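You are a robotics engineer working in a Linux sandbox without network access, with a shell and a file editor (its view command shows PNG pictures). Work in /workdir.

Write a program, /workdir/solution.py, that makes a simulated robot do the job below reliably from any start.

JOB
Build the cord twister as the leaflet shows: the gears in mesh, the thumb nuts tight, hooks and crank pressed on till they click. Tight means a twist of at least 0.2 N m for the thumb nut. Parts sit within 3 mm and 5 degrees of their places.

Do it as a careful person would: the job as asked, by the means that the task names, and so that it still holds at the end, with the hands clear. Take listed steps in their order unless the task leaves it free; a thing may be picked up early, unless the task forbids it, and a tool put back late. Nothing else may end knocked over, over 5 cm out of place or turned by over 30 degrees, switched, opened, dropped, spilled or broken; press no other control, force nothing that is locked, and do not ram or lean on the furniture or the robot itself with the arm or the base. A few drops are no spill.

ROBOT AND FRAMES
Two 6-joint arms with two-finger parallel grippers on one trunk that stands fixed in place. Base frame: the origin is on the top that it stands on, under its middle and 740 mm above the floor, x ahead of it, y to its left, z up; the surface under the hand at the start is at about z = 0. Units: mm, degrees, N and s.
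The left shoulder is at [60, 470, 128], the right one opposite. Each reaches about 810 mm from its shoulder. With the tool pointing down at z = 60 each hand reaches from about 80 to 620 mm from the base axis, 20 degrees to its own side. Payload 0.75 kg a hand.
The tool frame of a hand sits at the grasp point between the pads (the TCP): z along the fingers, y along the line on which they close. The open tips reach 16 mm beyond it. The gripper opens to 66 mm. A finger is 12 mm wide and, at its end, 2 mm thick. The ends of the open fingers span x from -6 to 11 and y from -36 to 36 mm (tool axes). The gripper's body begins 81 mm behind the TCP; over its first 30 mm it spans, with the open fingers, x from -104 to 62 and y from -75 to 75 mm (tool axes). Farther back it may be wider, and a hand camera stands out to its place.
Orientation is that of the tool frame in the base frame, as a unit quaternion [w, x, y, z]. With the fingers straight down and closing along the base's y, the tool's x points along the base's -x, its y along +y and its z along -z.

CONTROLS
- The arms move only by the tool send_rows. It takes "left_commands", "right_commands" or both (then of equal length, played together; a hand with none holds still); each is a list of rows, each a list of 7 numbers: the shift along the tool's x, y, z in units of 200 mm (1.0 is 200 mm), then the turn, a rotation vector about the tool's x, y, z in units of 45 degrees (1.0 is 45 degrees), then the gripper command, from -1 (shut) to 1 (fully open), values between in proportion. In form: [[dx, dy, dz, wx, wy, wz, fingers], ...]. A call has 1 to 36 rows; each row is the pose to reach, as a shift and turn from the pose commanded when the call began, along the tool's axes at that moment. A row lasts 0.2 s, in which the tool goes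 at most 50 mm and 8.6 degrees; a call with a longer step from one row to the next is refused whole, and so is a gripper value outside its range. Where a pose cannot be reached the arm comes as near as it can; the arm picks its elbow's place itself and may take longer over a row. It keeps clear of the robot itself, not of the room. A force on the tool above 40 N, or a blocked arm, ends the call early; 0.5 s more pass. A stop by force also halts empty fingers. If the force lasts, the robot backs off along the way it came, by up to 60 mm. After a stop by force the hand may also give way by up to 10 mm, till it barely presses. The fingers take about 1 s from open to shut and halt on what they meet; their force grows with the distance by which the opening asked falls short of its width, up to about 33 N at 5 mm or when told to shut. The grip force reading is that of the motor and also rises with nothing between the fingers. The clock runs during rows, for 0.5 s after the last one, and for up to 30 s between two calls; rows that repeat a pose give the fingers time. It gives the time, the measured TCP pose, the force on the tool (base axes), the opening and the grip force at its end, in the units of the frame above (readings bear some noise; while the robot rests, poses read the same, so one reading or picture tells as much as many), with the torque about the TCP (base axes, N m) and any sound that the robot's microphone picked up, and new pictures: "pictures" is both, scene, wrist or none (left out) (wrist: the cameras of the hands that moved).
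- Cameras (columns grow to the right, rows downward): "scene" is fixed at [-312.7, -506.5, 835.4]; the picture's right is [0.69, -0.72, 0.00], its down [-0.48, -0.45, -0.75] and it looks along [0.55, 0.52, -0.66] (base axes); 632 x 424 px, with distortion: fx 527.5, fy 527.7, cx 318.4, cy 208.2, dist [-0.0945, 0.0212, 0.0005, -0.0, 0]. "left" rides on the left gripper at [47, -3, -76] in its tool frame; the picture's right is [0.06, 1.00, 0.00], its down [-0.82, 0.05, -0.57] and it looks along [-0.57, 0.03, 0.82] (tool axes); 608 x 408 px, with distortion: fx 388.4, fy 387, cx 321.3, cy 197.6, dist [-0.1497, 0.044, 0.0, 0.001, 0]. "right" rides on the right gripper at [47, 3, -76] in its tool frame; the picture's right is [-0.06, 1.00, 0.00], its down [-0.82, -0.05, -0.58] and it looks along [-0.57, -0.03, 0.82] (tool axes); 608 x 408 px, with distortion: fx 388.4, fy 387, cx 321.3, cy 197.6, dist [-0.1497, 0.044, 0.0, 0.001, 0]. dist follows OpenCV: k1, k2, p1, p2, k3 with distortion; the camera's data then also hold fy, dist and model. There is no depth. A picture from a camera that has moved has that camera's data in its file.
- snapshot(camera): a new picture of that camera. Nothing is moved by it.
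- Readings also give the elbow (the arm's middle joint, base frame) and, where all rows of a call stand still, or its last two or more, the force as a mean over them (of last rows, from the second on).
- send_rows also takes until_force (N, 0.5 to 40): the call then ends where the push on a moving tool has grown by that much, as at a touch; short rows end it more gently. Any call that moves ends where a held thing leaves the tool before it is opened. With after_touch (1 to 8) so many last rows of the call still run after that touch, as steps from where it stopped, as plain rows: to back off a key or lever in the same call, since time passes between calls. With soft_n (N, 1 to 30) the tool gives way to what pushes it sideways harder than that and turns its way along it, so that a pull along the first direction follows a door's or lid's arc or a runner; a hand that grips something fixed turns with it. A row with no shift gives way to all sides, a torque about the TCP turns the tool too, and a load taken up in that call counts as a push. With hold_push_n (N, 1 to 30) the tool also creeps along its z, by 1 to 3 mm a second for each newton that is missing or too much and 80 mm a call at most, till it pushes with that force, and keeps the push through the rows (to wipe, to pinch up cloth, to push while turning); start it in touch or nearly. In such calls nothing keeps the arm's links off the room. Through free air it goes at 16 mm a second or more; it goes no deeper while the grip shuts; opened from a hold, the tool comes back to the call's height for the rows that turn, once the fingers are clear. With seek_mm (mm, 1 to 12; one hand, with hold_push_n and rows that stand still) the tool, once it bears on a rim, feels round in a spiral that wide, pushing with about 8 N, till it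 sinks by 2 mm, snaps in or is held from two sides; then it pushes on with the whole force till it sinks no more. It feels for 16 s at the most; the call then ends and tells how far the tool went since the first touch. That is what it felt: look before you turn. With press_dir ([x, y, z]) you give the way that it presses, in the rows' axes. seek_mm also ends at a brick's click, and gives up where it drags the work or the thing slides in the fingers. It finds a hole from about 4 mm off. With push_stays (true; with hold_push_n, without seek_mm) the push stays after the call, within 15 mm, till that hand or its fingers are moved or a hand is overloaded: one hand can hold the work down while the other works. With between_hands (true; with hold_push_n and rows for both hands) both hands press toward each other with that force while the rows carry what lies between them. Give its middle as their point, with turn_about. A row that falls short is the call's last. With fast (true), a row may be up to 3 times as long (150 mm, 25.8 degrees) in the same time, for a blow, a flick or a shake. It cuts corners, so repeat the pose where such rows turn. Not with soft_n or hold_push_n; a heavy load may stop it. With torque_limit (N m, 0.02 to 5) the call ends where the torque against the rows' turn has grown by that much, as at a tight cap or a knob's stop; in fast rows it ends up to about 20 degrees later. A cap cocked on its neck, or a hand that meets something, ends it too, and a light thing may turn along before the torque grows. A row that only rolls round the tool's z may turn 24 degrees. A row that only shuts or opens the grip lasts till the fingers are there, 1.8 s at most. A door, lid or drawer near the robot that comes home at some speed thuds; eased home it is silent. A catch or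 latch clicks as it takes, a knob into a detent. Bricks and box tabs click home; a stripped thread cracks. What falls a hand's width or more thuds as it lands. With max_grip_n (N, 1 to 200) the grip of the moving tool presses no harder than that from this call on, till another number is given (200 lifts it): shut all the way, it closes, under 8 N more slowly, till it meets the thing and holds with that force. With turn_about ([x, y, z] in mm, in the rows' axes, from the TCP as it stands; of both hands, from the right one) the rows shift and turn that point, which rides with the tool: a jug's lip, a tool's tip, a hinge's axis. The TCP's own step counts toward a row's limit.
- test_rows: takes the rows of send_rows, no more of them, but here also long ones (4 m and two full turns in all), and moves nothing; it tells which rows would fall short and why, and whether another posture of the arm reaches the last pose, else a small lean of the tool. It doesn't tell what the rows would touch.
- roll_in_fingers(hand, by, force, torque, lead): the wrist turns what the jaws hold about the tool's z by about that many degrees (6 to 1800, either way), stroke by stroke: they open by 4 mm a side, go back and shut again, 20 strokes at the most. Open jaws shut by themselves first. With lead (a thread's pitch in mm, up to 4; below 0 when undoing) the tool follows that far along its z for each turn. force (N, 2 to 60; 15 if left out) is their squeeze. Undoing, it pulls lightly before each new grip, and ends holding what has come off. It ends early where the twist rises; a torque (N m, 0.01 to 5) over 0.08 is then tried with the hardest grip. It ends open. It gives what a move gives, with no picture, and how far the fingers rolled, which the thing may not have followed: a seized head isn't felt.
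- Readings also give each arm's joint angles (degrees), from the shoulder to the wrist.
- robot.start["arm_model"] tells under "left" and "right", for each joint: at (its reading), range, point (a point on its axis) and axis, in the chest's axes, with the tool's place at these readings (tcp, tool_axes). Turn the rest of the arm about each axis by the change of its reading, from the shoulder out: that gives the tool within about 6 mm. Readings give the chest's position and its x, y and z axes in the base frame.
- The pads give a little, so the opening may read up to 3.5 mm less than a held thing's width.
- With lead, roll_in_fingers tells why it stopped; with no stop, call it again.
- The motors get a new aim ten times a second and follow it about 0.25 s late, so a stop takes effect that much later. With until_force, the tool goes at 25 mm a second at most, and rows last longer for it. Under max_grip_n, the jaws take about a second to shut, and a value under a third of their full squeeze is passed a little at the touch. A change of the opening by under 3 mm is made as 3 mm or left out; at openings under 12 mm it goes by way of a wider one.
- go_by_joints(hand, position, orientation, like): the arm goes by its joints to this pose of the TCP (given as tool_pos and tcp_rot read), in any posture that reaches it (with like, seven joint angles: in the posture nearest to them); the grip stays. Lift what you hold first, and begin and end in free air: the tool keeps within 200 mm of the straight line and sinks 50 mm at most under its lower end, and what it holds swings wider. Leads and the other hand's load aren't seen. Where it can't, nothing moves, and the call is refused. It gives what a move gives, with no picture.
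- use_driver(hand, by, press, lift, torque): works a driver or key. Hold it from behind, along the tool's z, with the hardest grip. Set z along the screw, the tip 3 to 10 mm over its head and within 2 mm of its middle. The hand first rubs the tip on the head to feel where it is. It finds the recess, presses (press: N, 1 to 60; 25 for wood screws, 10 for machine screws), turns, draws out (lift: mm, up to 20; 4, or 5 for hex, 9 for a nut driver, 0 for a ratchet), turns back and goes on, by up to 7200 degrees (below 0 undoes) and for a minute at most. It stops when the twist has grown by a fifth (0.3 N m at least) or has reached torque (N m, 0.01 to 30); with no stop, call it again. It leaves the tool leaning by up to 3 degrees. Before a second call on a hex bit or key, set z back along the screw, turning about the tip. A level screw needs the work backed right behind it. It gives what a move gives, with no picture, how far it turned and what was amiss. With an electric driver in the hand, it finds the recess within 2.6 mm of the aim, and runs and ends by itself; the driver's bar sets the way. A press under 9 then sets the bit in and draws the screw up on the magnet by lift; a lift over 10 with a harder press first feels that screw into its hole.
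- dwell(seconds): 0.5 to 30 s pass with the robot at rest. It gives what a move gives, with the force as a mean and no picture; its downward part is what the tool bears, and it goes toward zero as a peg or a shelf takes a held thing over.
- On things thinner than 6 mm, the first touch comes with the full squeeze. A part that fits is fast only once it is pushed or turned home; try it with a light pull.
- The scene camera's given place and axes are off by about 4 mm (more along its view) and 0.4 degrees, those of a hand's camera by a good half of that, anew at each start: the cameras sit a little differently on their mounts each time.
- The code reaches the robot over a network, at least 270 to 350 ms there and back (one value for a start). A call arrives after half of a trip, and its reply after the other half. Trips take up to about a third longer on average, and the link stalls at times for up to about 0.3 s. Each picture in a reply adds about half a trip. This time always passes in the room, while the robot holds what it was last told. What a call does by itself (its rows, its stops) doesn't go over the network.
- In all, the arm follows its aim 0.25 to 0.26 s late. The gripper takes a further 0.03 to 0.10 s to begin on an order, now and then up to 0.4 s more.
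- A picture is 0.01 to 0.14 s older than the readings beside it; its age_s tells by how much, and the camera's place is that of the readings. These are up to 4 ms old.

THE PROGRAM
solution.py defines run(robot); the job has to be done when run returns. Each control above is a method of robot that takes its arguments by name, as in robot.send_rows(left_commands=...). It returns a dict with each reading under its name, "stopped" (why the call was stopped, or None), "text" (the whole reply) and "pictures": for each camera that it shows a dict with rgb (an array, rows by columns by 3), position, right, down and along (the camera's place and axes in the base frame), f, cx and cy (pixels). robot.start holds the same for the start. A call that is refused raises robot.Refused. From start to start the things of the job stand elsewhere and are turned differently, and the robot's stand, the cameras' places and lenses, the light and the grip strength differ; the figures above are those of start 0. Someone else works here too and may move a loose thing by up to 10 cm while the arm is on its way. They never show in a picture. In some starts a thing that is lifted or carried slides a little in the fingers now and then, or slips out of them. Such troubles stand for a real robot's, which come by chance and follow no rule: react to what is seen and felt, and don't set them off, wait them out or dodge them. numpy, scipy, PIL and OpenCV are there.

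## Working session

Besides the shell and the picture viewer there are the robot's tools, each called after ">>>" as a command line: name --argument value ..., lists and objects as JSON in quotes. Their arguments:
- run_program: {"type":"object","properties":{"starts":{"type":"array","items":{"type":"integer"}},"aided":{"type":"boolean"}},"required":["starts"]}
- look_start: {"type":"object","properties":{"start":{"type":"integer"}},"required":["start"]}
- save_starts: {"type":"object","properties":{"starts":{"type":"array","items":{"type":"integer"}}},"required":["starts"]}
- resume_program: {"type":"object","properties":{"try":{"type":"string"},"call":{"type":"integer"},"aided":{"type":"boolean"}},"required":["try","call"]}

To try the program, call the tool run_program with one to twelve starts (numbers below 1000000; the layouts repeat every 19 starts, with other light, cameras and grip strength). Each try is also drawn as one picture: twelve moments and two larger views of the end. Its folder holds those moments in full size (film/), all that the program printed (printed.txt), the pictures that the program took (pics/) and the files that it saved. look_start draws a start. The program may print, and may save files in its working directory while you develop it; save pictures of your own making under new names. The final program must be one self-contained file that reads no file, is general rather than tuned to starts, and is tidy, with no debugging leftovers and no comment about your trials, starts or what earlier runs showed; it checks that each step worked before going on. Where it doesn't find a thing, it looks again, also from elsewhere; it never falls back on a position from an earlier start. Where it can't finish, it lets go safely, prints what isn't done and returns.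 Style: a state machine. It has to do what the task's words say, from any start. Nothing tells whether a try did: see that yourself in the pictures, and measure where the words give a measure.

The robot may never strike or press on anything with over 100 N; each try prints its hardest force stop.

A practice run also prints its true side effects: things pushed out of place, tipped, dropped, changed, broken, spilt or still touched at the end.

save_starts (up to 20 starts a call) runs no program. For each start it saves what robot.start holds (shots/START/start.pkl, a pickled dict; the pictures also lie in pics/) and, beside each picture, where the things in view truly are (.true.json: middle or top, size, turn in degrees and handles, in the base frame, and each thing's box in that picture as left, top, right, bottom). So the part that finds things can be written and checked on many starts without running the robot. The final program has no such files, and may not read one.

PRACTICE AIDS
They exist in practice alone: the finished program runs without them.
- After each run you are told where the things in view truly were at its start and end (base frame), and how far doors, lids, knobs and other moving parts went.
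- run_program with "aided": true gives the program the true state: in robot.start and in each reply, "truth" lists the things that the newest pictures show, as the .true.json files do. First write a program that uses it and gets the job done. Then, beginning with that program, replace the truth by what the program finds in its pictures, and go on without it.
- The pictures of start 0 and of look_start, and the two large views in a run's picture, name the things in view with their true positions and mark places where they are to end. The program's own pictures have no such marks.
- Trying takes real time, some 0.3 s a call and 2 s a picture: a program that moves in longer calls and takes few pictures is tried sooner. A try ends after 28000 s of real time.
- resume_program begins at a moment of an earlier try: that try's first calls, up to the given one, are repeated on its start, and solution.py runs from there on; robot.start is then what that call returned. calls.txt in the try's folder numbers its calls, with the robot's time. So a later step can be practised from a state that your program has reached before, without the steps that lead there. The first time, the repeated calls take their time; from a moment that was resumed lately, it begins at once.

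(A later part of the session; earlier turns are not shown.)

```bash
cd /workdir && ls && wc -l src/*.py dev/*.py && cat src/a_geometry.py src/d_arm.py
```

```text
__pycache__
build.py
core.py
dev
devlib.py
dv.py
pics
runs
shots
solution.py
src
start0
tmp
vis0.py
  128 src/a_geometry.py
  300 src/b_vision.py
   78 src/c_shapes.py
  183 src/d_arm.py
  213 src/e_things.py
  135 src/f_plan.py
  317 src/g_job.py
  101 dev/devhead.py
    2 dev/e2.py
   52 dev/exp1.py
 1509 total
import collections
import itertools

import cv2
import numpy as np
from scipy.spatial.transform import Rotation

cv2.setNumThreads(1)

# ---------------------------------------------------------------------------
# Frames and arm kinematics (mm, degrees)
# ---------------------------------------------------------------------------

X, Y, Z = np.eye(3)
DOWN = np.diag([-1.0, 1.0, -1.0])
SHOULDER = {"left": np.array([60.0, 470.0, 128.0]), "right": np.array([60.0, -470.0, 128.0])}
UPPER_ARM, FOREARM, HAND = np.array([60.0, 0.0, 300.0]), 300.0, 200.0
JOINT_LOW = np.array([-170.0, -100.0, 16.0, -165.0, 18.0, -168.0])
JOINT_HIGH = np.array([170.0, 67.0, 174.0, 165.0, 122.0, 168.0])


def turn(vector):
    """Rotation matrix of a rotation vector in degrees."""
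    return cv2.Rodrigues(np.radians(np.asarray(vector, float)))[0]


def turn_of(matrix):
    return np.degrees(Rotation.from_matrix(matrix[:3, :3]).as_rotvec())


def frame(place=(0, 0, 0), rotation=None):
    pose = np.eye(4)
    pose[:3, 3] = place
    if rotation is not None:
        pose[:3, :3] = rotation
    return pose


def flat(place, yaw=0.0):
    return frame(place, turn(Z * yaw))


def inv(pose):
    return frame(-pose[:3, :3].T @ pose[:3, 3], pose[:3, :3].T)


def apply(pose, points):
    return np.asarray(points, float) @ pose[:3, :3].T + pose[:3, 3]


def shifted(pose, by):
    return frame(pose[:3, 3] + by, pose[:3, :3])


def nudged(pose, step):
    """The pose shifted by step[:3] and turned about its own origin by step[3:], in outer axes."""
    return frame(pose[:3, 3] + step[:3], turn(step[3:]) @ pose[:3, :3])


def step_between(old, new):
    return np.r_[new[:3, 3] - old[:3, 3], turn_of(new[:3, :3] @ old[:3, :3].T)]


def wrap(angle, period=360.0):
    return (angle + period / 2) % period - period / 2


def heading(vector):
    return np.degrees(np.arctan2(vector[1], vector[0]))


def towards(angle):
    return np.array([np.cos(np.radians(angle)), np.sin(np.radians(angle)), 0.0])


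def norm(vector):
    return np.linalg.norm(vector, axis=-1)


def unit(vector):
    return vector / (norm(vector)[..., None] + 1e-12)


def tilt_of(pose):
    return np.degrees(np.arccos(np.clip(pose[2, 2], -1, 1)))


def hand_turn(yaw, pitch=0.0):
    """Fingers down with the camera looking towards yaw; a positive pitch lowers the camera's side."""
    return turn(Z * yaw) @ turn(-Y * pitch) @ DOWN


def chain(side, joints):
    """Tool pose, and a point on each joint's axis with that axis."""
    waist = turn(Z * joints[0])
    upper = waist @ turn(Y * joints[1])
    fore = upper @ turn(Y * joints[2])
    roll = fore @ turn(Z * joints[3])
    tool = roll @ turn(Y * joints[4]) @ turn(Z * joints[5])
    elbow = SHOULDER[side] + upper @ UPPER_ARM
    wrist = elbow + fore[:, 2] * FOREARM
    points = np.array([SHOULDER[side], SHOULDER[side], elbow, wrist, wrist, wrist])
    axes = np.array([Z, waist[:, 1], waist[:, 1], fore[:, 2], roll[:, 1], tool[:, 2]])
    return frame(wrist + tool[:, 2] * HAND, tool), points, axes


def forward(side, joints):
    return chain(side, joints)[0]


def inverse(side, pose):
    """Elbow-up joint angles of a tool pose, or None where the arm is too short."""
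    wrist = pose[:3, 3] - pose[:3, 2] * HAND - SHOULDER[side]
    span, upper = norm(wrist), norm(UPPER_ARM)
    if not 30 < span < upper + FOREARM - 0.5:
        return None
    slope = np.degrees(np.arctan2(norm(wrist[:2]), wrist[2]))
    rise = np.degrees(np.arccos((upper ** 2 + span ** 2 - FOREARM ** 2) / (2 * upper * span)))
    drop = np.degrees(np.arccos((FOREARM ** 2 + span ** 2 - upper ** 2) / (2 * FOREARM * span)))
    shoulder = slope - rise - np.degrees(np.arctan2(UPPER_ARM[0], UPPER_ARM[2]))
    rest = (turn(Z * heading(wrist)) @ turn(Y * (slope + drop))).T @ pose[:3, :3]
    return np.array([heading(wrist), shoulder, slope + drop - shoulder, heading(rest[:, 2]), tilt_of(rest),
                     heading([-rest[2, 0], rest[2, 1]])])


def within_limits(joints):
    return joints is not None and bool(np.all((joints > JOINT_LOW) & (joints < JOINT_HIGH)))


# ---------------------------------------------------------------------------
# An arm. Its poses are true poses: readings corrected by a model of its errors that is learnt from the base.
# ---------------------------------------------------------------------------

WIDE, SHUT = 66.0, 0.0
# Six joint offsets, the give of five joints under load (degrees per N m), and the seat of the fingers.
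ERRORS_EXPECTED = np.r_[np.zeros(6), 0.05, 0.05, 0.3, 0.1, 0.0, np.zeros(6)]
ERRORS_SPREAD = np.array([1.5, 1, 1, 2, 2, 2.5, 0.06, 0.12, 0.4, 0.3, 0.1, 0.4, 0.3, 0.6, 0.15, 0.15, 0.1])
SIGHTING_NOISE = np.diag([0.2, 0.2, 0.2, 0.06, 0.06, 0.06]) ** 2


class Trouble(Exception):
    """A step did not go as planned."""


def weight_torques(side, joints):
    tool, points, axes = chain(side, joints)
    masses = [((points[1] + points[2]) / 2, 0.8), ((points[2] + points[3]) / 2, 0.7), (apply(tool, (-15, 0, -120)), 0.7)]
    torques = np.zeros(6)
    for joint in range(1, 6):
        for place, mass in masses[min(joint - 1, 2):]:
            lever = place - points[joint]
            torques[joint] += (axes[joint, 1] * lever[0] - axes[joint, 0] * lever[1]) * mass * 9.81e-3
    return torques


def joint_errors(side, joints, errors):
    return errors[:6] + np.r_[0, errors[6:11]] * weight_torques(side, joints)


def true_pose(side, joints, errors):
    return forward(side, joints + joint_errors(side, joints, errors)) @ frame(errors[11:14], turn(errors[14:]))


def camera_of(picture):
    left, _, right = np.linalg.svd(np.array([picture["right"], picture["down"], picture["along"]]).T)
    return frame(picture["position"], left @ right)


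def eased(count):
    share = np.arange(1, count + 1) / count
    return share - 0.6 * np.sin(2 * np.pi * share) / (2 * np.pi)


class Arm:
    def __init__(self, robot, side):
        self.robot, self.side = robot, side
        self.errors, self.slack, self.opening = ERRORS_EXPECTED.copy(), np.zeros(6), WIDE
        self.read(robot.start)
        picture = robot.start["pictures"][side]
        self.mount = inv(forward(side, self.joints)) @ camera_of(picture)
        fingers = [Solid(corners, "finger") for corners in pair(FINGER, self.gap)]
        fit = Fit([View(picture, self.mount)], fingers, np.eye(4), (3, 3, 3, 0.25, 0.25, 0.25), (16, 10, 6, 3, 2))
        if fit.support > 0.4:
            self.mount = inv(fit.pose) @ self.mount

    def read(self, reply):
        w, x, y, z = reply[self.side + "_tcp_rot"]
        self.reply, self.gap = reply, reply[self.side + "_finger_gap"]
        self.joints = inverse(self.side, frame(reply[self.side + "_tool_pos"], Rotation.from_quat([x, y, z, w]).as_matrix()))
        return reply

    @property
    def pose(self):
        return true_pose(self.side, self.joints, self.errors)

    def solve(self, pose):
        """The joint readings at which the tool truly has this pose, or None."""
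        joints = inverse(self.side, pose @ inv(frame(self.errors[11:14], turn(self.errors[14:]))))
        return None if joints is None else joints - joint_errors(self.side, joints, self.errors)

    def reaches(self, pose):
        return within_limits(self.solve(pose))

    def look(self):
        if self.side not in (self.reply.get("pictures") or {}):
            self.read(self.robot.snapshot(camera=self.side))
        return Shot(self, self.reply["pictures"][self.side])

    def line(self, goal, start=None, pace=25.0):
        """Joint readings along a straight line, about pace mm a row."""
        start = self.pose if start is None else start
        step = step_between(start, goal)
        count = int(np.ceil(max(norm(step[:3]) / pace, norm(step[3:]) / 4.0, 0.5)))
        return [self.solve(nudged(start, step * share)) for share in eased(count)]

    def swing(self, start, goal, pace=25.0):
        """Joint readings along an even turn of all joints."""
        poses = [forward(self.side, start + (goal - start) * share) for share in np.linspace(0, 1, 9)]
        steps = np.array([step_between(*ends) for ends in zip(poses, poses[1:])])
        count = int(np.ceil(8 * max(norm(steps[:, :3]).max() / pace, norm(steps[:, 3:]).max() / (0.17 * pace), 0.1)))
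        return [start + (goal - start) * share for share in eased(count)]

    def friction(self, joints):
        """How far each joint rests off its command: by the arm's weight, and to either side of that by friction."""
        load = weight_torques(self.side, joints)[1]
        return np.array([0, -0.19 * load, -0.3, 0, 0, 0]), np.array([0.35, 0.1 + 0.09 * abs(load), 0.6, 0.12, 0.2, 0.36])

    def follow(self, path, picture=False, pressing=False, **options):
        """Move through joint readings, leading each joint by the slack that its friction takes up."""
        if any(joints is None for joints in path):
            raise Trouble("out of reach")
        path, last = list(path) + [path[-1]], self.joints
        while path:
            sag, band = self.friction(last)
            origin, rows = inv(forward(self.side, last + sag + self.slack)), []
            while path and len(rows) < 36 and not (rows and norm(np.array(rows[-1][3:6])) > 3.5):
                joints = path.pop(0)
                sag, band = self.friction(joints)
                moves = abs(joints - last) > 0.03
                self.slack = np.where(moves, np.sign(joints - last) * band, np.clip(self.slack, -band, band))
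                last = np.where(moves, joints, last)
                rows.append(self.row(origin @ forward(self.side, last + sag + self.slack)))
            self.send(rows, picture and not path, **options)
            if self.reply["stopped"]:
                self.slack = np.zeros(6)
                raise Trouble(f"the {self.side} arm was stopped: {self.reply['stopped']}")
        if pressing:
            self.slack = self.slack + last - self.joints

    def row(self, change):
        return [float(value) for value in (*change[:3, 3] / 200, *turn_of(change) / 45, self.opening / 33 - 1)]

    def send(self, rows, picture=False, **options):
        if picture:
            options["pictures"] = "wrist"
        return self.read(self.robot.send_rows(**{self.side + "_commands": rows}, **options))

    def go(self, goal, pace=25.0, **options):
        self.follow(self.line(goal, pace=pace), **options)

    def settle(self, goal, within=0.4, tries=4):
        """Correct the tool's place sideways until it is within so many mm of the goal."""
        for _ in range(tries):
            if norm((self.pose - goal)[:2, 3]) < within:
                break
            self.go(goal)

    def grip(self, opening, picture=False, **options):
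        self.opening = opening
        self.send([self.row(np.eye(4))] * 2, picture, **options)


class Shot(View):
    """A hand camera's picture, with the arm's state at that moment."""

    def __init__(self, arm, picture):
        self.arm, self.joints, self.tool = arm, arm.joints, arm.pose
        super().__init__(picture, self.tool @ arm.mount, [apply(self.tool, side) for side in pair(FINGER_SHADOW, arm.gap)])

    def refresh(self):
        self.tool = true_pose(self.arm.side, self.joints, self.arm.errors)
        self.camera = self.tool @ self.arm.mount


def calibrate(arms, sightings, base):
    """Fit the arms' errors and the base's place to sightings (shot, fit) of the base; returns the base's pose."""
    size = len(ERRORS_SPREAD)
    expected = np.r_[np.tile(ERRORS_EXPECTED, len(arms)), base[:2, 3], heading(base[:, 0])]
    spread = np.r_[np.tile(ERRORS_SPREAD, len(arms)), 50, 50, 10]
    seen = []
    for shot, base_in_tool, evidence in sightings:
        noise = np.linalg.inv(evidence + 1e-3 * np.eye(6)) + SIGHTING_NOISE
        seen.append((arms.index(shot.arm), shot.joints, base_in_tool, np.linalg.cholesky(np.linalg.inv(noise)).T))

    def misses(values):
        back, found = inv(flat((*values[-3:-1], 0), values[-1])), []
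        for index, joints, base_in_tool, scale in seen:
            miss = back @ true_pose(arms[index].side, joints, values[index * size:][:size]) @ base_in_tool
            found.append(scale @ np.r_[miss[:3, 3], turn_of(miss)])
        return np.array(found)

    values = expected.copy()
    for attempt in range(6):
        now = misses(values)
        trust = 1 / np.sqrt(1 + (norm(now)[:, None] / (3 + 300 / 5 ** attempt)) ** 2)
        slopes = np.array([((misses(values + 0.01 * step) - now) * trust).ravel() for step in np.diag(spread)]).T / 0.01
        pull = slopes.T @ (now * trust).ravel() + (values - expected) / spread
        values = values - spread * np.linalg.solve(slopes.T @ slopes + np.eye(len(values)), pull)
    for index, arm in enumerate(arms):
        arm.errors = values[index * size:][:size]
    return flat((*values[-3:-1], 0), values[-1])
```

```bash
cd /workdir && cat src/f_plan.py dev/devhead.py dev/e2.py build.py
```

```text
# ---------------------------------------------------------------------------
# Room for the hand: grips and ways that keep clear of everything known
# ---------------------------------------------------------------------------

HOME = {"left": np.array([270.0, 330.0, 0.0]), "right": np.array([270.0, -300.0, 0.0])}
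PARKED = {"left": frame((260, 450, 200), DOWN), "right": frame((270, -420, 220), DOWN)}
FINGER_POINTS = np.array([(x, y, TIP_Z - up) for up in (0, 3, 6, 10, 15, 21, 28, 37, 47, 58)
                          for x in np.linspace(-1.9 - 0.245 * up, 8.1 + 0.21 * up, 4) for y in (0, 1.8 + 0.4 * up)])
BODY_POINTS = np.array([(x, y, -81) for x in np.linspace(-104, 62, 11) for y in np.linspace(-75, 75, 9)]
                       + [(x, y, z) for x in (-104, -20, 62) for y in (-75, 0, 75) for z in (-111,)]
                       + [(x, y, -60) for x in (-26, 26) for y in (-62, -30, 30, 62)]
                       + [point for z in (-160, -230) for point in ring(58, z, 8)])


class Room:
    """A map of heights over the table, widened by a little and by more."""

    CORNER, SIZE = np.array([-250, -800]), (1100, 1700)

    def __init__(self, solids):
        heights = np.zeros(self.SIZE, np.float32)
        for solid in sorted(solids, key=lambda solid: solid.corners[:, 2].max()):
            polygon = cv2.convexHull(np.int32(np.round((solid.corners[:, :2] - self.CORNER)[:, ::-1])))
            cv2.fillConvexPoly(heights, polygon, float(solid.corners[:, 2].max()))
        self.tight = cv2.dilate(heights, np.ones((3, 3)))
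        self.loose = cv2.dilate(heights, np.ones((13, 13)))

    def above(self, points, heights):
        cells = np.clip(np.round(points[:, :2] - self.CORNER).astype(int), 0, np.array(self.SIZE) - 1)
        return (points[:, 2] - heights[cells[:, 0], cells[:, 1]]).min()

    def free(self, thing, margin=14):
        """Whether there is bare table under and round a thing."""
        corners = corners_of(thing.solids)[:, :2] - self.CORNER
        low, high = np.int32(corners.min(0) - margin), np.int32(corners.max(0) + margin)
        mask = np.zeros(high - low, np.uint8)
        polygon = cv2.convexHull(np.int32(corners - low)[:, ::-1].copy())
        cv2.fillConvexPoly(mask, polygon, 1)
        cv2.polylines(mask, [polygon], True, 1, 2 * margin)
        return not self.tight[low[0]:high[0], low[1]:high[1]][mask > 0].any()

    def clearance(self, pose, opening, loosely=False, load=()):
        """How far the hand, and the points of a load, are above what stands under them."""
        fingers = apply(pose, np.vstack([*pair(FINGER_POINTS, opening), *load]))
        return min(self.above(fingers, self.loose if loosely else self.tight),
                   self.above(apply(pose, BODY_POINTS), self.loose) - 4)


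def strain(arm, pose):
    """How awkward a pose is for an arm: 0 well inside its joints' ranges, None outside."""
    joints = arm.solve(pose)
    if not within_limits(joints):
        return None
    spare = np.minimum(joints - JOINT_LOW, JOINT_HIGH - joints)
    return np.maximum(0, 1 - spare / (20, 10, 25, 40, 20, 25)).sum()


def raised(arm, pose, height):
    """The pose lifted to a height, drawn towards the arm's home as far as it takes to be reached."""
    lifted = shifted(pose, Z * max(0, height - pose[2, 3]))
    inwards = unit((HOME[arm.side] - pose[:3, 3]) * (1, 1, 0))
    return next((shifted(lifted, inwards * way) for way in range(0, 160, 10)
                 if arm.reaches(shifted(lifted, inwards * way))), lifted)


def route(arm, goal, room, load=(), pace=30.0):
    """Joint readings of a way up, across and down to a goal."""
    start, best, best_gap = arm.pose, None, -np.inf
    if norm((goal - start)[:2, 3]) < 25 and norm(step_between(start, goal)[3:]) < 8:
        return arm.line(goal, pace=pace)
    for height, detour in itertools.product((125, 175, 230), ((0, 0), (0.6, 0), (0, 0.6), (0.6, 0.6), (1, 1))):
        ends = [raised(arm, start, height), raised(arm, goal, height)]
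        vias = [shifted(end, (HOME[arm.side] - end[:3, 3]) * (share, share, 0)) for end, share in zip(ends, detour) if share]
        stops = [arm.solve(pose) for pose in (ends[0], *vias, ends[1])]
        if any(joints is None for joints in stops):
            continue
        across = [joints for legs in zip(stops, stops[1:]) for joints in arm.swing(*legs, pace)]
        poses = [true_pose(arm.side, joints, arm.errors) for joints in across]
        gaps = [min(room.clearance(pose, arm.opening, True, load), pose[2, 3] - 70) for pose in poses]
        gap = min(gaps) - min(12, gaps[0], gaps[-1])
        if gap > best_gap:
            best, best_gap = arm.line(ends[0], start, pace) + across + arm.line(goal, ends[1], pace), gap
        if gap > -1:
            break
    if best is None or best_gap < -12:
        raise Trouble("no clear way for the arm")
    return best


# Where a part is held: its width there, the height in it that the fingertips stay above when it stands, and the
# point of it that is taken when it lies.
Hold = collections.namedtuple("Hold", "width floor point")
HOLDS = {
    "middle gear": Hold(24, 10.0, (0, 0, 16)), "crank gear": Hold(24, 10.0, (0, 0, 16)),
    "small gear": Hold(20, 10.0, (0, 0, 16)), "sleeve": Hold(16, 12.0, (0, 0, 16)), "cover": Hold(20, 7.0, (0, 0, 12)),
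    "nut": Hold(26, 4.0, (0, 0, 8)), "hook": Hold(16, 3.0, (0, 0, 8.5)), "crank": Hold(16, 25.0, (29.9, 0, 35)),
}
TIPS = np.array([(-1.9, 0, TIP_Z), (8.1, 0, TIP_Z)])


def pad_of(kind):
    return np.array([0.0 if kind == "nut" else PAD_X, 0, 12.5])


def grip_on(thing, yaw, pitch, rise=0.0):
    """The tool pose that holds a thing. The yaw of a lying one counts from its bore's direction."""
    hold, pad = HOLDS[thing.kind], pad_of(thing.kind)
    if thing.upright:
        rotation = hand_turn(yaw, pitch)
        dip = -((TIPS - pad) @ rotation.T)[:, 2].min()
        point = apply(thing.pose, (*hold.point[:2], hold.floor + dip))
    else:
        rotation = hand_turn(heading(thing.pose[:, 2]) + yaw, pitch)
        point = apply(thing.pose, hold.point)
    return frame(point + Z * rise - rotation @ pad, rotation)


def grip_choices(thing):
    """Ways to take a thing, as (cost, yaw, pitch, rise)."""
    if thing.upright:
        return [(abs(pitch) / 12, yaw, pitch, 0.0) for pitch in (0, 15, -15, 30, -30) for yaw in range(0, 360, 15)]
    return [(abs(pitch) / 25 + rise / 2, yaw, pitch, rise) for yaw in (0, 180) for pitch in (0, 20, -20, 35, -35)
            for rise in (0, 2.5, 5)] + [(3 + abs(pitch - 50) / 10, 180, pitch, 0.0) for pitch in (50, 46, 54)]


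def fitness(arm, pose, room, width, lift=45):
    """The cost of having the open hand at a pose and the opening to use there, or None if it cannot be there."""
    cost = strain(arm, pose)
    if cost is None or not arm.reaches(shifted(pose, Z * lift)):
        return None
    for penalty, opening, loosely in ((0, width + 14, True), (1, width + 14, False), (2, width + 7, False)):
        if room.clearance(pose, opening, loosely) > 0.4:
            return cost + penalty, opening
    return None
import pickle as _pickle, time as _time, traceback as _tb, copy as _copy
np.set_printoptions(suppress=True, linewidth=200, precision=2)


class Rec:
    def __init__(s, r):
        s.r = r; s.start = r.start; s.log = [dict(name='start', args={}, o=r.start)]; s.Refused = r.Refused

    def __getattr__(s, n):
        def f(**k):
            o = getattr(s.r, n)(**k); s.log.append(dict(name=n, args=k, o=o)); return o
        return f

    def save(s):
        log = []
        for e in s.log:
            o = dict(e['o'])
            if o.get('pictures'): o['pictures'] = {k: dict(p, rgb=cv2.imencode('.png', p['rgb'])[1]) for k, p in o['pictures'].items()}
            log.append(dict(e, o=o))
        _pickle.dump(log, open('log.pkl', 'wb'))


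def _overlay(v, solids, pose, others=(), crop=None, scale=1, text=''):
    im = np.clip(v.image, 0, 255).astype(np.uint8)
    if scale != 1: im = cv2.resize(im, None, fx=scale, fy=scale, interpolation=cv2.INTER_CUBIC)
    P = outline(v, solids, pose, others)[0]
    for u in v.pixels(apply(pose, P)): cv2.circle(im, tuple(int(x) for x in ((u + 0.5) * scale - 0.5) * 16), 8, (0, 255, 255), -1, cv2.LINE_AA, 4)
    im = im[::-1, ::-1].copy(); cv2.putText(im, str(text), (3, 14), 0, 0.45, (255, 0, 255), 1)
    return im


class Dev(Job):
    out = None; count = 0; quiet = False
    def say(s, *w):
        t = ' '.join(str(x) for x in w); n = len(s.robot.log) - 1
        Dev.out.write('%d %s\n' % (n + s.offset, t)); Dev.out.flush()

    def pic(s, im):
        Dev.count += 1
        cv2.imwrite('n%03d.jpg' % Dev.count, im[..., ::-1], [1, 88]); return 'n%03d' % Dev.count

    def note(s, what, *w):
        if what == 'relook':
            shots, t = w; d = step_between(s.part.pose, t.pose)
            s.say(' relook', t.kind, '%.2f' % t.score, t.middle, 'moved', t.middle - s.part.middle, 'tilt %.1f' % tilt_of(t.pose), s.pic(_overlay(shots[-1], SHAPES[t.kind], t.pose, text='relook %.2f' % t.score)))
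        elif what == 'hold':
            shot, f, old = w; new = inv(shot.tool) @ f.pose; c = frame(apply(inv(old), pad_of(s.part.kind)))
            s.say(' hold %.2f n%d' % (f.support, f.count), step_between(old @ c, new @ c), 'sd', np.sqrt(np.diag(f.doubt)), 'gap', s.arm.gap, s.pic(_overlay(shot, SHAPES[s.part.kind], f.pose, text='hold %.2f' % f.support)))
        elif what == 'base':
            shot, f, others = w
            s.say(' base %.2f n%d' % (f.support, f.count), f.step, s.pic(_overlay(shot, BASE, f.pose, others, text='base %.2f' % f.support)))
        elif what == 'built':
            shot, f, t, base = w
            s.say(' built', t.kind, '%.2f n%d' % (f.support, f.count), step_between(t.pose, inv(base) @ f.pose))
        else:
            s.say(' ' + what, *w)

    def dump(s, name):
        d = dict(s.__dict__); d.pop('robot'); d['shots'] = []
        arms = {}
        for k in ('left', 'right'):
            a = dict(d.pop(k).__dict__); a.pop('robot'); a.pop('reply'); arms[k] = a
        d['arm'] = s.arm.side
        enc = lambda t: None if t is None else dict(t.__dict__)
        d['part'] = s.things.index(s.part) if s.part in s.things else None
        d['things'] = [enc(t) for t in s.things]; d['built'] = [enc(t) for t in s.built]
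        d = {k: v for k, v in d.items() if not callable(v)}
        _pickle.dump((d, arms, name), open('state_%d.pkl' % (len(s.robot.log) - 1 + s.offset), 'wb'))

    @classmethod
    def load_state(cls, robot, path):
        d, arms, name = _pickle.load(open(path, 'rb')); s = cls.__new__(cls); s.__dict__.update(d); s.robot = robot
        for k in arms:
            a = Arm.__new__(Arm); a.__dict__.update(arms[k]); a.robot = robot; a.read(dict(robot.start, pictures={})); setattr(s, k, a)
        def dec(x):
            t = Thing.__new__(Thing); t.__dict__.update(x); return t
        s.arm = getattr(s, d['arm']); s.things = [dec(x) for x in d['things']]; s.built = [dec(x) for x in d['built']]
        s.part = None if d['part'] is None else s.things[d['part']]
        s.offset = int(path.split('_')[-1].split('.')[0])
        return s, getattr(s, name)


def drive(robot, resume=None, stop=lambda job, state: False, then=None):
    robot = Rec(robot); Dev.out = open('notes.txt', 'w')
    try:
        if resume: job, state = Dev.load_state(robot, resume)
        else:
            job = Dev(robot); job.offset = 0; state = job.survey
        while state and not stop(job, state.__name__):
            job.dump(state.__name__); t0 = _time.process_time()
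            job.say(state.__name__.upper(), job.arm.side, job.part.kind if job.part else '', 't=%.0f' % robot.log[-1]['o'].get('time', 0))
            name = state.__name__; state = state()
            if name == 'survey': job.say(' things', [(t.kind, t.middle.round().tolist(), round(float(t.score), 2)) for t in job.things], job.left.errors, job.right.errors)
            if name == 'plan': job.say(' choice', job.arm.side, job.choice, job.opening, None if job.goal is None else job.goal[:3, 3], 'cpu %.1f' % (_time.process_time() - t0))
        if state: job.dump(state.__name__)
        if then: then(job)
        print('built', len(job.built), 'calls', len(robot.log))
    except Exception:
        print(_tb.format_exc()[-600:]); Dev.out.write(_tb.format_exc())
    finally:
        robot.save(); Dev.out.close()
def run(robot):
    drive(robot, stop=lambda job, state: len(job.built) == 8)
import sys,glob
parts=sorted(glob.glob('/workdir/src/[a-z]_*.py'))
txt='\n'.join(open(p).read().rstrip('\n')+'\n' for p in parts)
open('/workdir/core.py','w').write(txt)
if len(sys.argv)>1:
    tail='' if sys.argv[1]=='final' else '\n\n'+open('/workdir/dev/devhead.py').read()+'\n'+open(sys.argv[1]).read()
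    open('/workdir/solution.py','w').write(txt+tail)
```

```bash
cd /workdir && cat src/g_job.py
```

```text
# ---------------------------------------------------------------------------
# The job, as a state machine
# ---------------------------------------------------------------------------

# A step of the leaflet: the part, its place on the base, the height at which its bore meets the pin, and its seat.
Step = collections.namedtuple("Step", "kind place entry seat")
STEPS = ([Step("middle gear", MIDDLE_PIN, PIN_TOP, WASHER_TOP), Step("crank gear", CRANK_PIN, PIN_TOP, WASHER_TOP)]
         + [Step("small gear", pin, PIN_TOP, WASHER_TOP) for pin in SMALL_PINS]
         + [Step("sleeve", post, POST_TOP, PLATE_TOP) for post in POSTS]
         + [Step("cover", MIDDLE_PIN, POST_TOP, COVER_FOOT)]
         + [Step("nut", post, POST_TOP, COVER_TOP) for post in POSTS]
         + [Step("hook", pin, SHAFT_TOP, SHAFT_SHOULDER) for pin in SMALL_PINS]
         + [Step("crank", CRANK_PIN, SHAFT_TOP, SHAFT_SHOULDER)])
TEETH = {"middle gear": 24, "crank gear": 24, "small gear": 12}

# Where the hands look from (x, y, yaw), and how they view the base (distance, yaw, angle from the vertical).
LOOKOUTS = {"left": [(300, 560, 0), (300, 380, 0), (300, 200, 0), (300, 40, 0), (330, 60, -170), (330, 200, -170),
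                     (330, 380, -170), (340, 540, 165), (230, 300, 90), (400, 380, 90), (400, 500, -90),
                     (400, 230, -90), (200, 350, -90)],
            "right": [(300, -230, 0), (300, -60, 0), (330, -60, 170), (330, -230, 170), (170, -280, 90), (420, -280, 90)]}
BASE_VIEWS = {"left": [(400, -50, 45), (260, -40, 30), (240, -50, 60), (260, 40, 30), (250, 90, 20), (260, -10, 10),
                       (260, -120, 10), (240, -170, 25), (300, -90, 40)],
              "right": [(300, 70, 40), (400, 60, 45), (450, 90, 50), (380, 30, 40), (280, 70, 55), (380, 110, 50)]}


def viewpoint(target, distance, yaw, slant):
    """The tool pose from which the hand's camera looks at a target."""
    rotation = hand_turn(yaw, slant - 35)
    return frame(np.asarray(target, float) - rotation @ (distance * np.array([-0.57, 0, 0.82]) + (47, 0, -76)), rotation)


class Job:
    def __init__(self, robot):
        self.robot = robot
        self.left, self.right = Arm(robot, "left"), Arm(robot, "right")
        self.arm = self.left
        self.base = self.leaflet = self.part = self.in_hand = None
        self.shots, self.things, self.built = [], [], []

    # What is known of the table

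    @property
    def step(self):
        return STEPS[len(self.built)]

    def fixed(self):
        solids = list(ROBOT)
        if self.base is not None:
            solids += [solid.moved(self.base) for solid in BASE + self.mounted()]
        for y in (-100, 150, 400) if self.leaflet is None else (None,):
            solids += [solid.moved(flat((485, y, 0)) if y else self.leaflet) for solid in LEAFLET]
        return solids

    def mounted(self):
        """The solids of the parts that are built in, in the base's frame."""
        return [solid for thing in self.built for solid in thing.solids]

    def room(self):
        return Room(self.fixed() + [solid for thing in self.things if thing is not self.part for solid in thing.solids])

    def load(self):
        return [] if self.in_hand is None else [apply(self.in_hand, corners_of(SHAPES[self.part.kind]))]

    # Moves

    def use(self, arm):
        """Make this the working arm, with the other one out of its way."""
        for other in (self.left, self.right):
            if other is not arm and norm((other.pose - PARKED[other.side])[:3, 3]) > 30:
                other.follow(route(other, PARKED[other.side], self.room()))
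        self.arm = arm

    def travel(self, goal, picture=False):
        pace = 35.0 if self.in_hand is None else 22.0
        self.arm.follow(route(self.arm, goal, self.room(), self.load(), pace), picture)

    def view_from(self, poses):
        """Take a picture from each of the poses that the working arm can get to."""
        room, shots = self.room(), []
        for pose in poses:
            if self.arm.reaches(pose) and pose[2, 3] > 90 and room.clearance(pose, WIDE, True) > 15:
                self.arm.opening = WIDE
                self.travel(pose, picture=True)
                shots.append(self.arm.look())
        return shots

    def descend(self, goal, heights=(10, 5.5, 2.5, 0)):
        """Come down to a pose in short moves, each of which takes out what the last one left."""
        for height in heights:
            self.arm.go(shifted(goal, Z * height), pace=12)
        self.arm.settle(shifted(goal, Z * heights[-1]))

    # States: each returns the next one

    def survey(self):
        sightings = []
        for arm in (self.left, self.right):
            self.use(arm)
            self.shots += self.view_from(frame((x, y, 190), hand_turn(yaw)) for x, y, yaw in LOOKOUTS[arm.side])
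            if self.base is None:
                fits = [fit for fit in map(find_base, self.shots) if fit]
                if not fits:
                    raise Trouble("the base is not to be seen")
                self.base = max(fits, key=lambda fit: fit.count).pose
                self.base = flat(self.base[:3, 3] * (1, 1, 0), heading(self.base[:, 0]))
            self.shots += self.view_from(viewpoint(self.base[:3, 3] + Z * 10, *view) for view in BASE_VIEWS[arm.side])
        for shot in self.shots:
            fit = find_base(shot)
            if fit and norm((fit.pose - self.base)[:3, 3]) < 60:
                sightings.append((shot, inv(shot.tool) @ fit.pose, fit.evidence))
        self.base = calibrate([self.left, self.right], sightings, self.base)
        for shot in self.shots:
            shot.refresh()
        self.leaflet = find_leaflet(self.shots, [solid.moved(self.base) for solid in BASE])
        wanted = collections.Counter([step.kind for step in STEPS] + ["peg board", "roll"])
        self.things = find_things(self.shots, wanted, self.fixed())
        return self.choose

    def choose(self):
        if len(self.built) == len(STEPS):
            return None
        parts = [thing for thing in self.things if thing.kind == self.step.kind]
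        if not parts:
            raise Trouble(f"no {self.step.kind} is to be seen")
        self.part = min(parts, key=lambda thing: norm(thing.middle - HOME["left"]))
        return self.plan

    def seats(self):
        """The poses that the part of this step may have on the base, in the base's frame."""
        step = self.step
        yaws = np.arange(0, 360, 15.0)
        if step.kind == "cover":
            yaws = [0.0]
        elif step.kind in TEETH and self.built:
            contact, pitch = heading(step.place - MIDDLE_PIN), 360 / TEETH[step.kind]
            lead = (heading(self.built[0].pose[:, 0]) - contact) / 15
            yaws = contact + 180 + pitch * (0.5 - lead + np.arange(TEETH[step.kind]))
        return [flat((*step.place, step.seat), yaw) for yaw in yaws]

    def placing(self, in_hand, room):
        """The cost, the seat and the opening of the best way to build the part in from this hold, or None."""
        ways = []
        for seat in self.seats():
            tool = self.base @ seat @ inv(in_hand)
            fit = tilt_of(tool) > 134 and fitness(self.left, tool, room, HOLDS[self.part.kind].width, 60)
            if fit:
                ways.append((fit[0] + abs(self.left.solve(tool)[5]) / 400, seat, fit[1]))
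        return min(ways, key=lambda way: way[0], default=None)

    def grips(self, arm, thing, room):
        """The ways in which an arm can take a thing, as (cost, choice, opening), the best first."""
        ways = []
        for cost, *choice in grip_choices(thing):
            tool = grip_on(thing, *choice)
            fit = fitness(arm, tool, room, HOLDS[thing.kind].width)
            if fit:
                ways.append((cost + fit[0] + abs(arm.solve(tool)[5]) / 400, choice, fit[1]))
        return sorted(ways, key=lambda way: way[0])

    def final_grip(self, thing, room):
        """The best grip of the left hand on a thing from which it can be built in, or None."""
        for cost, choice, opening in self.grips(self.left, thing, room):
            in_hand = inv(grip_on(thing, *choice)) @ thing.pose
            if thing.kind in ("nut", "cover") and choice[1] or thing.kind == "cover" and abs(in_hand[1, 0]) < 0.98:
                continue
            if self.placing(in_hand, room):
                return cost, choice, opening
        return None

    def plan(self):
        room = self.room()
        grip = self.final_grip(self.part, room)
        if grip:
            self.choice, self.opening, self.goal = grip[1], grip[2], None
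            self.use(self.left)
            return self.locate
        spots = [np.array([x, y, 0.0]) for x in range(110, 400, 25) for y in range(-80, 480, 25)]
        spots.sort(key=lambda spot: norm(spot - (240, 330, 0)))
        ways = [(arm, self.grips(arm, self.part, room)[:12]) for arm in (self.left, self.right)]
        rest = self.part.pose.copy()
        rest[:3, 3] -= self.part.middle * (1, 1, 0) + Z * corners_of(self.part.solids)[:, 2].min()
        outline = apply(rest, np.vstack([corners_of(SHAPES[self.part.kind])]))
        for final, spot in itertools.product((True, False), spots):
            for yaw in range(0, 360, 30):
                moved = Thing(self.part.kind, flat(spot, yaw) @ rest)
                if not room.free(moved):
                    continue
                for arm, grips in ways:
                    for _, choice, opening in grips:
                        tool = moved.pose @ inv(self.part.pose) @ grip_on(self.part, *choice)
                        if (final or arm is self.right) and fitness(arm, tool, room, HOLDS[moved.kind].width):
                            if self.final_grip(moved, room) if final else self.grips(self.left, moved, room):
                                self.choice, self.opening, self.goal = choice, opening, moved.pose
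                                self.use(arm)
                                return self.locate
                            break
        raise Trouble(f"the {self.part.kind} cannot be taken")

    def relook(self, shots, reach):
        others = [solid for thing in self.things if thing is not self.part and norm(thing.middle - self.part.middle) < 150
                  for solid in thing.solids]
        kind, pose = self.part.kind, self.part.pose
        about = frame(self.part.middle)
        turns = np.arange(0, 360 / TEETH[kind], 90 / TEETH[kind]) if kind in TEETH else (0,) if self.part.upright else (-12, -6, 0, 6, 12)
        thing = identify(kind, shots, [about @ flat((0, 0, 0), angle) @ inv(about) @ pose for angle in turns], reach, others)
        self.note("relook", shots, thing)
        if thing.score < LOOKS[kind].support:
            raise Trouble(f"the {kind} is not where it was")
        self.part.pose = thing.pose

    def locate(self):
        arm = self.arm
        arm.opening = WIDE
        self.travel(shifted(grip_on(self.part, *self.choice), Z * 55), picture=True)
        self.shots = [arm.look()]
        self.relook(self.shots, 10)
        return self.grasp

    def grasp(self):
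        arm, part = self.arm, self.part
        arm.opening = self.opening
        arm.go(shifted(grip_on(part, *self.choice), Z * 36))
        arm.go(shifted(grip_on(part, *self.choice), Z * 12), picture=True)
        self.relook([*self.shots, arm.look()], 3)
        self.descend(grip_on(part, *self.choice), (5, 0))
        tool = arm.pose
        arm.grip(SHUT)
        self.note("gripped", arm.gap)
        if not -4.5 < arm.gap - HOLDS[part.kind].width < 2:
            raise Trouble(f"the {part.kind} is not in the fingers")
        self.in_hand = inv(tool) @ part.pose
        self.in_hand[1, 3] -= apply(self.in_hand, HOLDS[part.kind].point)[1]
        arm.go(shifted(tool, Z * 40), pace=12, picture=True)
        self.measure_hold(arm.look())
        return self.carry if self.goal is None else self.put_down

    def measure_hold(self, shot):
        kind = self.part.kind
        spread = spread_of(self.in_hand, (1, 0.4, 1, 1, 3, 2), apply(inv(self.in_hand), pad_of(kind)))
        fit = Fit([shot], SHAPES[kind], shot.tool @ self.in_hand, spread, (8, 5, 3, 2))
        self.note("hold", shot, fit, self.in_hand)
        if fit.support > 0.4:
            self.in_hand = inv(shot.tool) @ fit.pose

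    def measure_base(self, shot, spread=(1, 1, 0.7, 0.15, 0.15, 0.4)):
        held = [] if self.in_hand is None else [solid.moved(shot.tool @ self.in_hand) for solid in SHAPES[self.part.kind]]
        others = held + [solid.moved(self.base) for solid in self.mounted()]
        fit = Fit([shot], BASE, self.base, spread, (6, 3, 2), others)
        self.note("base", shot, fit, others)
        return fit.pose if fit.support > 0.5 and fit.count > 30 else self.base

    def put_down(self):
        arm, part = self.arm, self.part
        self.travel(shifted(self.goal @ inv(self.in_hand), Z * 30), picture=True)
        self.measure_hold(arm.look())
        tool = self.goal @ inv(self.in_hand)
        arm.go(shifted(tool, Z * 4), pace=10)
        arm.go(shifted(tool, -Z * 0.7), pace=4)
        part.pose = shifted(self.goal, (arm.pose - tool)[:3, 3] * (1, 1, 0))
        self.let_go(self.opening)
        return self.plan

    def let_go(self, opening):
        self.arm.grip(opening)
        self.in_hand = None
        self.arm.go(shifted(self.arm.pose, Z * 45), pace=15)

    def carry(self):
        arm, step = self.arm, self.step
        way = self.placing(self.in_hand, self.room())
        if not way:
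            raise Trouble(f"the {step.kind} cannot be set in from this hold")
        _, self.seat, self.opening = way
        self.travel(self.tool_at(self.base, step.entry + 22), picture=True)
        self.measure_hold(arm.look())
        self.local_base = self.measure_base(arm.look())
        return self.insert

    def tool_at(self, base, height):
        """The tool pose that has the part over its seat at this height."""
        return base @ shifted(self.seat, Z * (height - self.step.seat)) @ inv(self.in_hand)

    def part_place(self):
        return (inv(self.local_base) @ self.arm.pose @ self.in_hand)[:3, 3] - (*self.step.place, 0)

    def insert(self):
        arm, step = self.arm, self.step
        self.descend(self.tool_at(self.local_base, step.entry + 1.5))
        self.note("over", self.part_place())
        for height in (step.entry - 4, step.seat + 3, step.seat - 1):
            arm.go(self.tool_at(self.local_base, height), pace=6)
            self.note("down", height, self.part_place())
        self.let_go(self.opening)
        return self.check

    def check(self):
        step = self.step
        self.arm.opening = WIDE
        shot = self.view_from([viewpoint(self.base[:3, 3] + Z * 10, 230, heading(self.base[:3, 3] - SHOULDER["left"]), 25)])[0]
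        self.things.remove(self.part)
        self.built.append(Thing(step.kind, self.seat))
        base = self.measure_base(shot, (3, 3, 0.7, 0.15, 0.15, 2))
        self.base = flat(base[:3, 3] * (1, 1, 0), heading(base[:, 0]))
        for thing in self.built:
            if thing.kind in TEETH or thing is self.built[-1]:
                others = [solid.moved(base) for other in self.built if other is not thing for solid in other.solids]
                turns = np.arange(0, 360 / TEETH[thing.kind], 90 / TEETH[thing.kind]) if thing.kind in TEETH else (0,)
                pose, _ = scan([shot], SHAPES[thing.kind], [base @ thing.pose @ flat((0, 0, 0), angle) for angle in turns], 0.8, others)
                fit = Fit([shot], SHAPES[thing.kind], pose, (0.4, 0.4, 3, 1, 1, 4), (4, 3, 2), others)
                self.note("built", shot, fit, thing, base)
                thing.pose = flat(thing.pose[:3, 3], heading((inv(base) @ fit.pose)[:, 0]))
        self.part = None
        return self.choose

    def note(self, *words):
        pass
```

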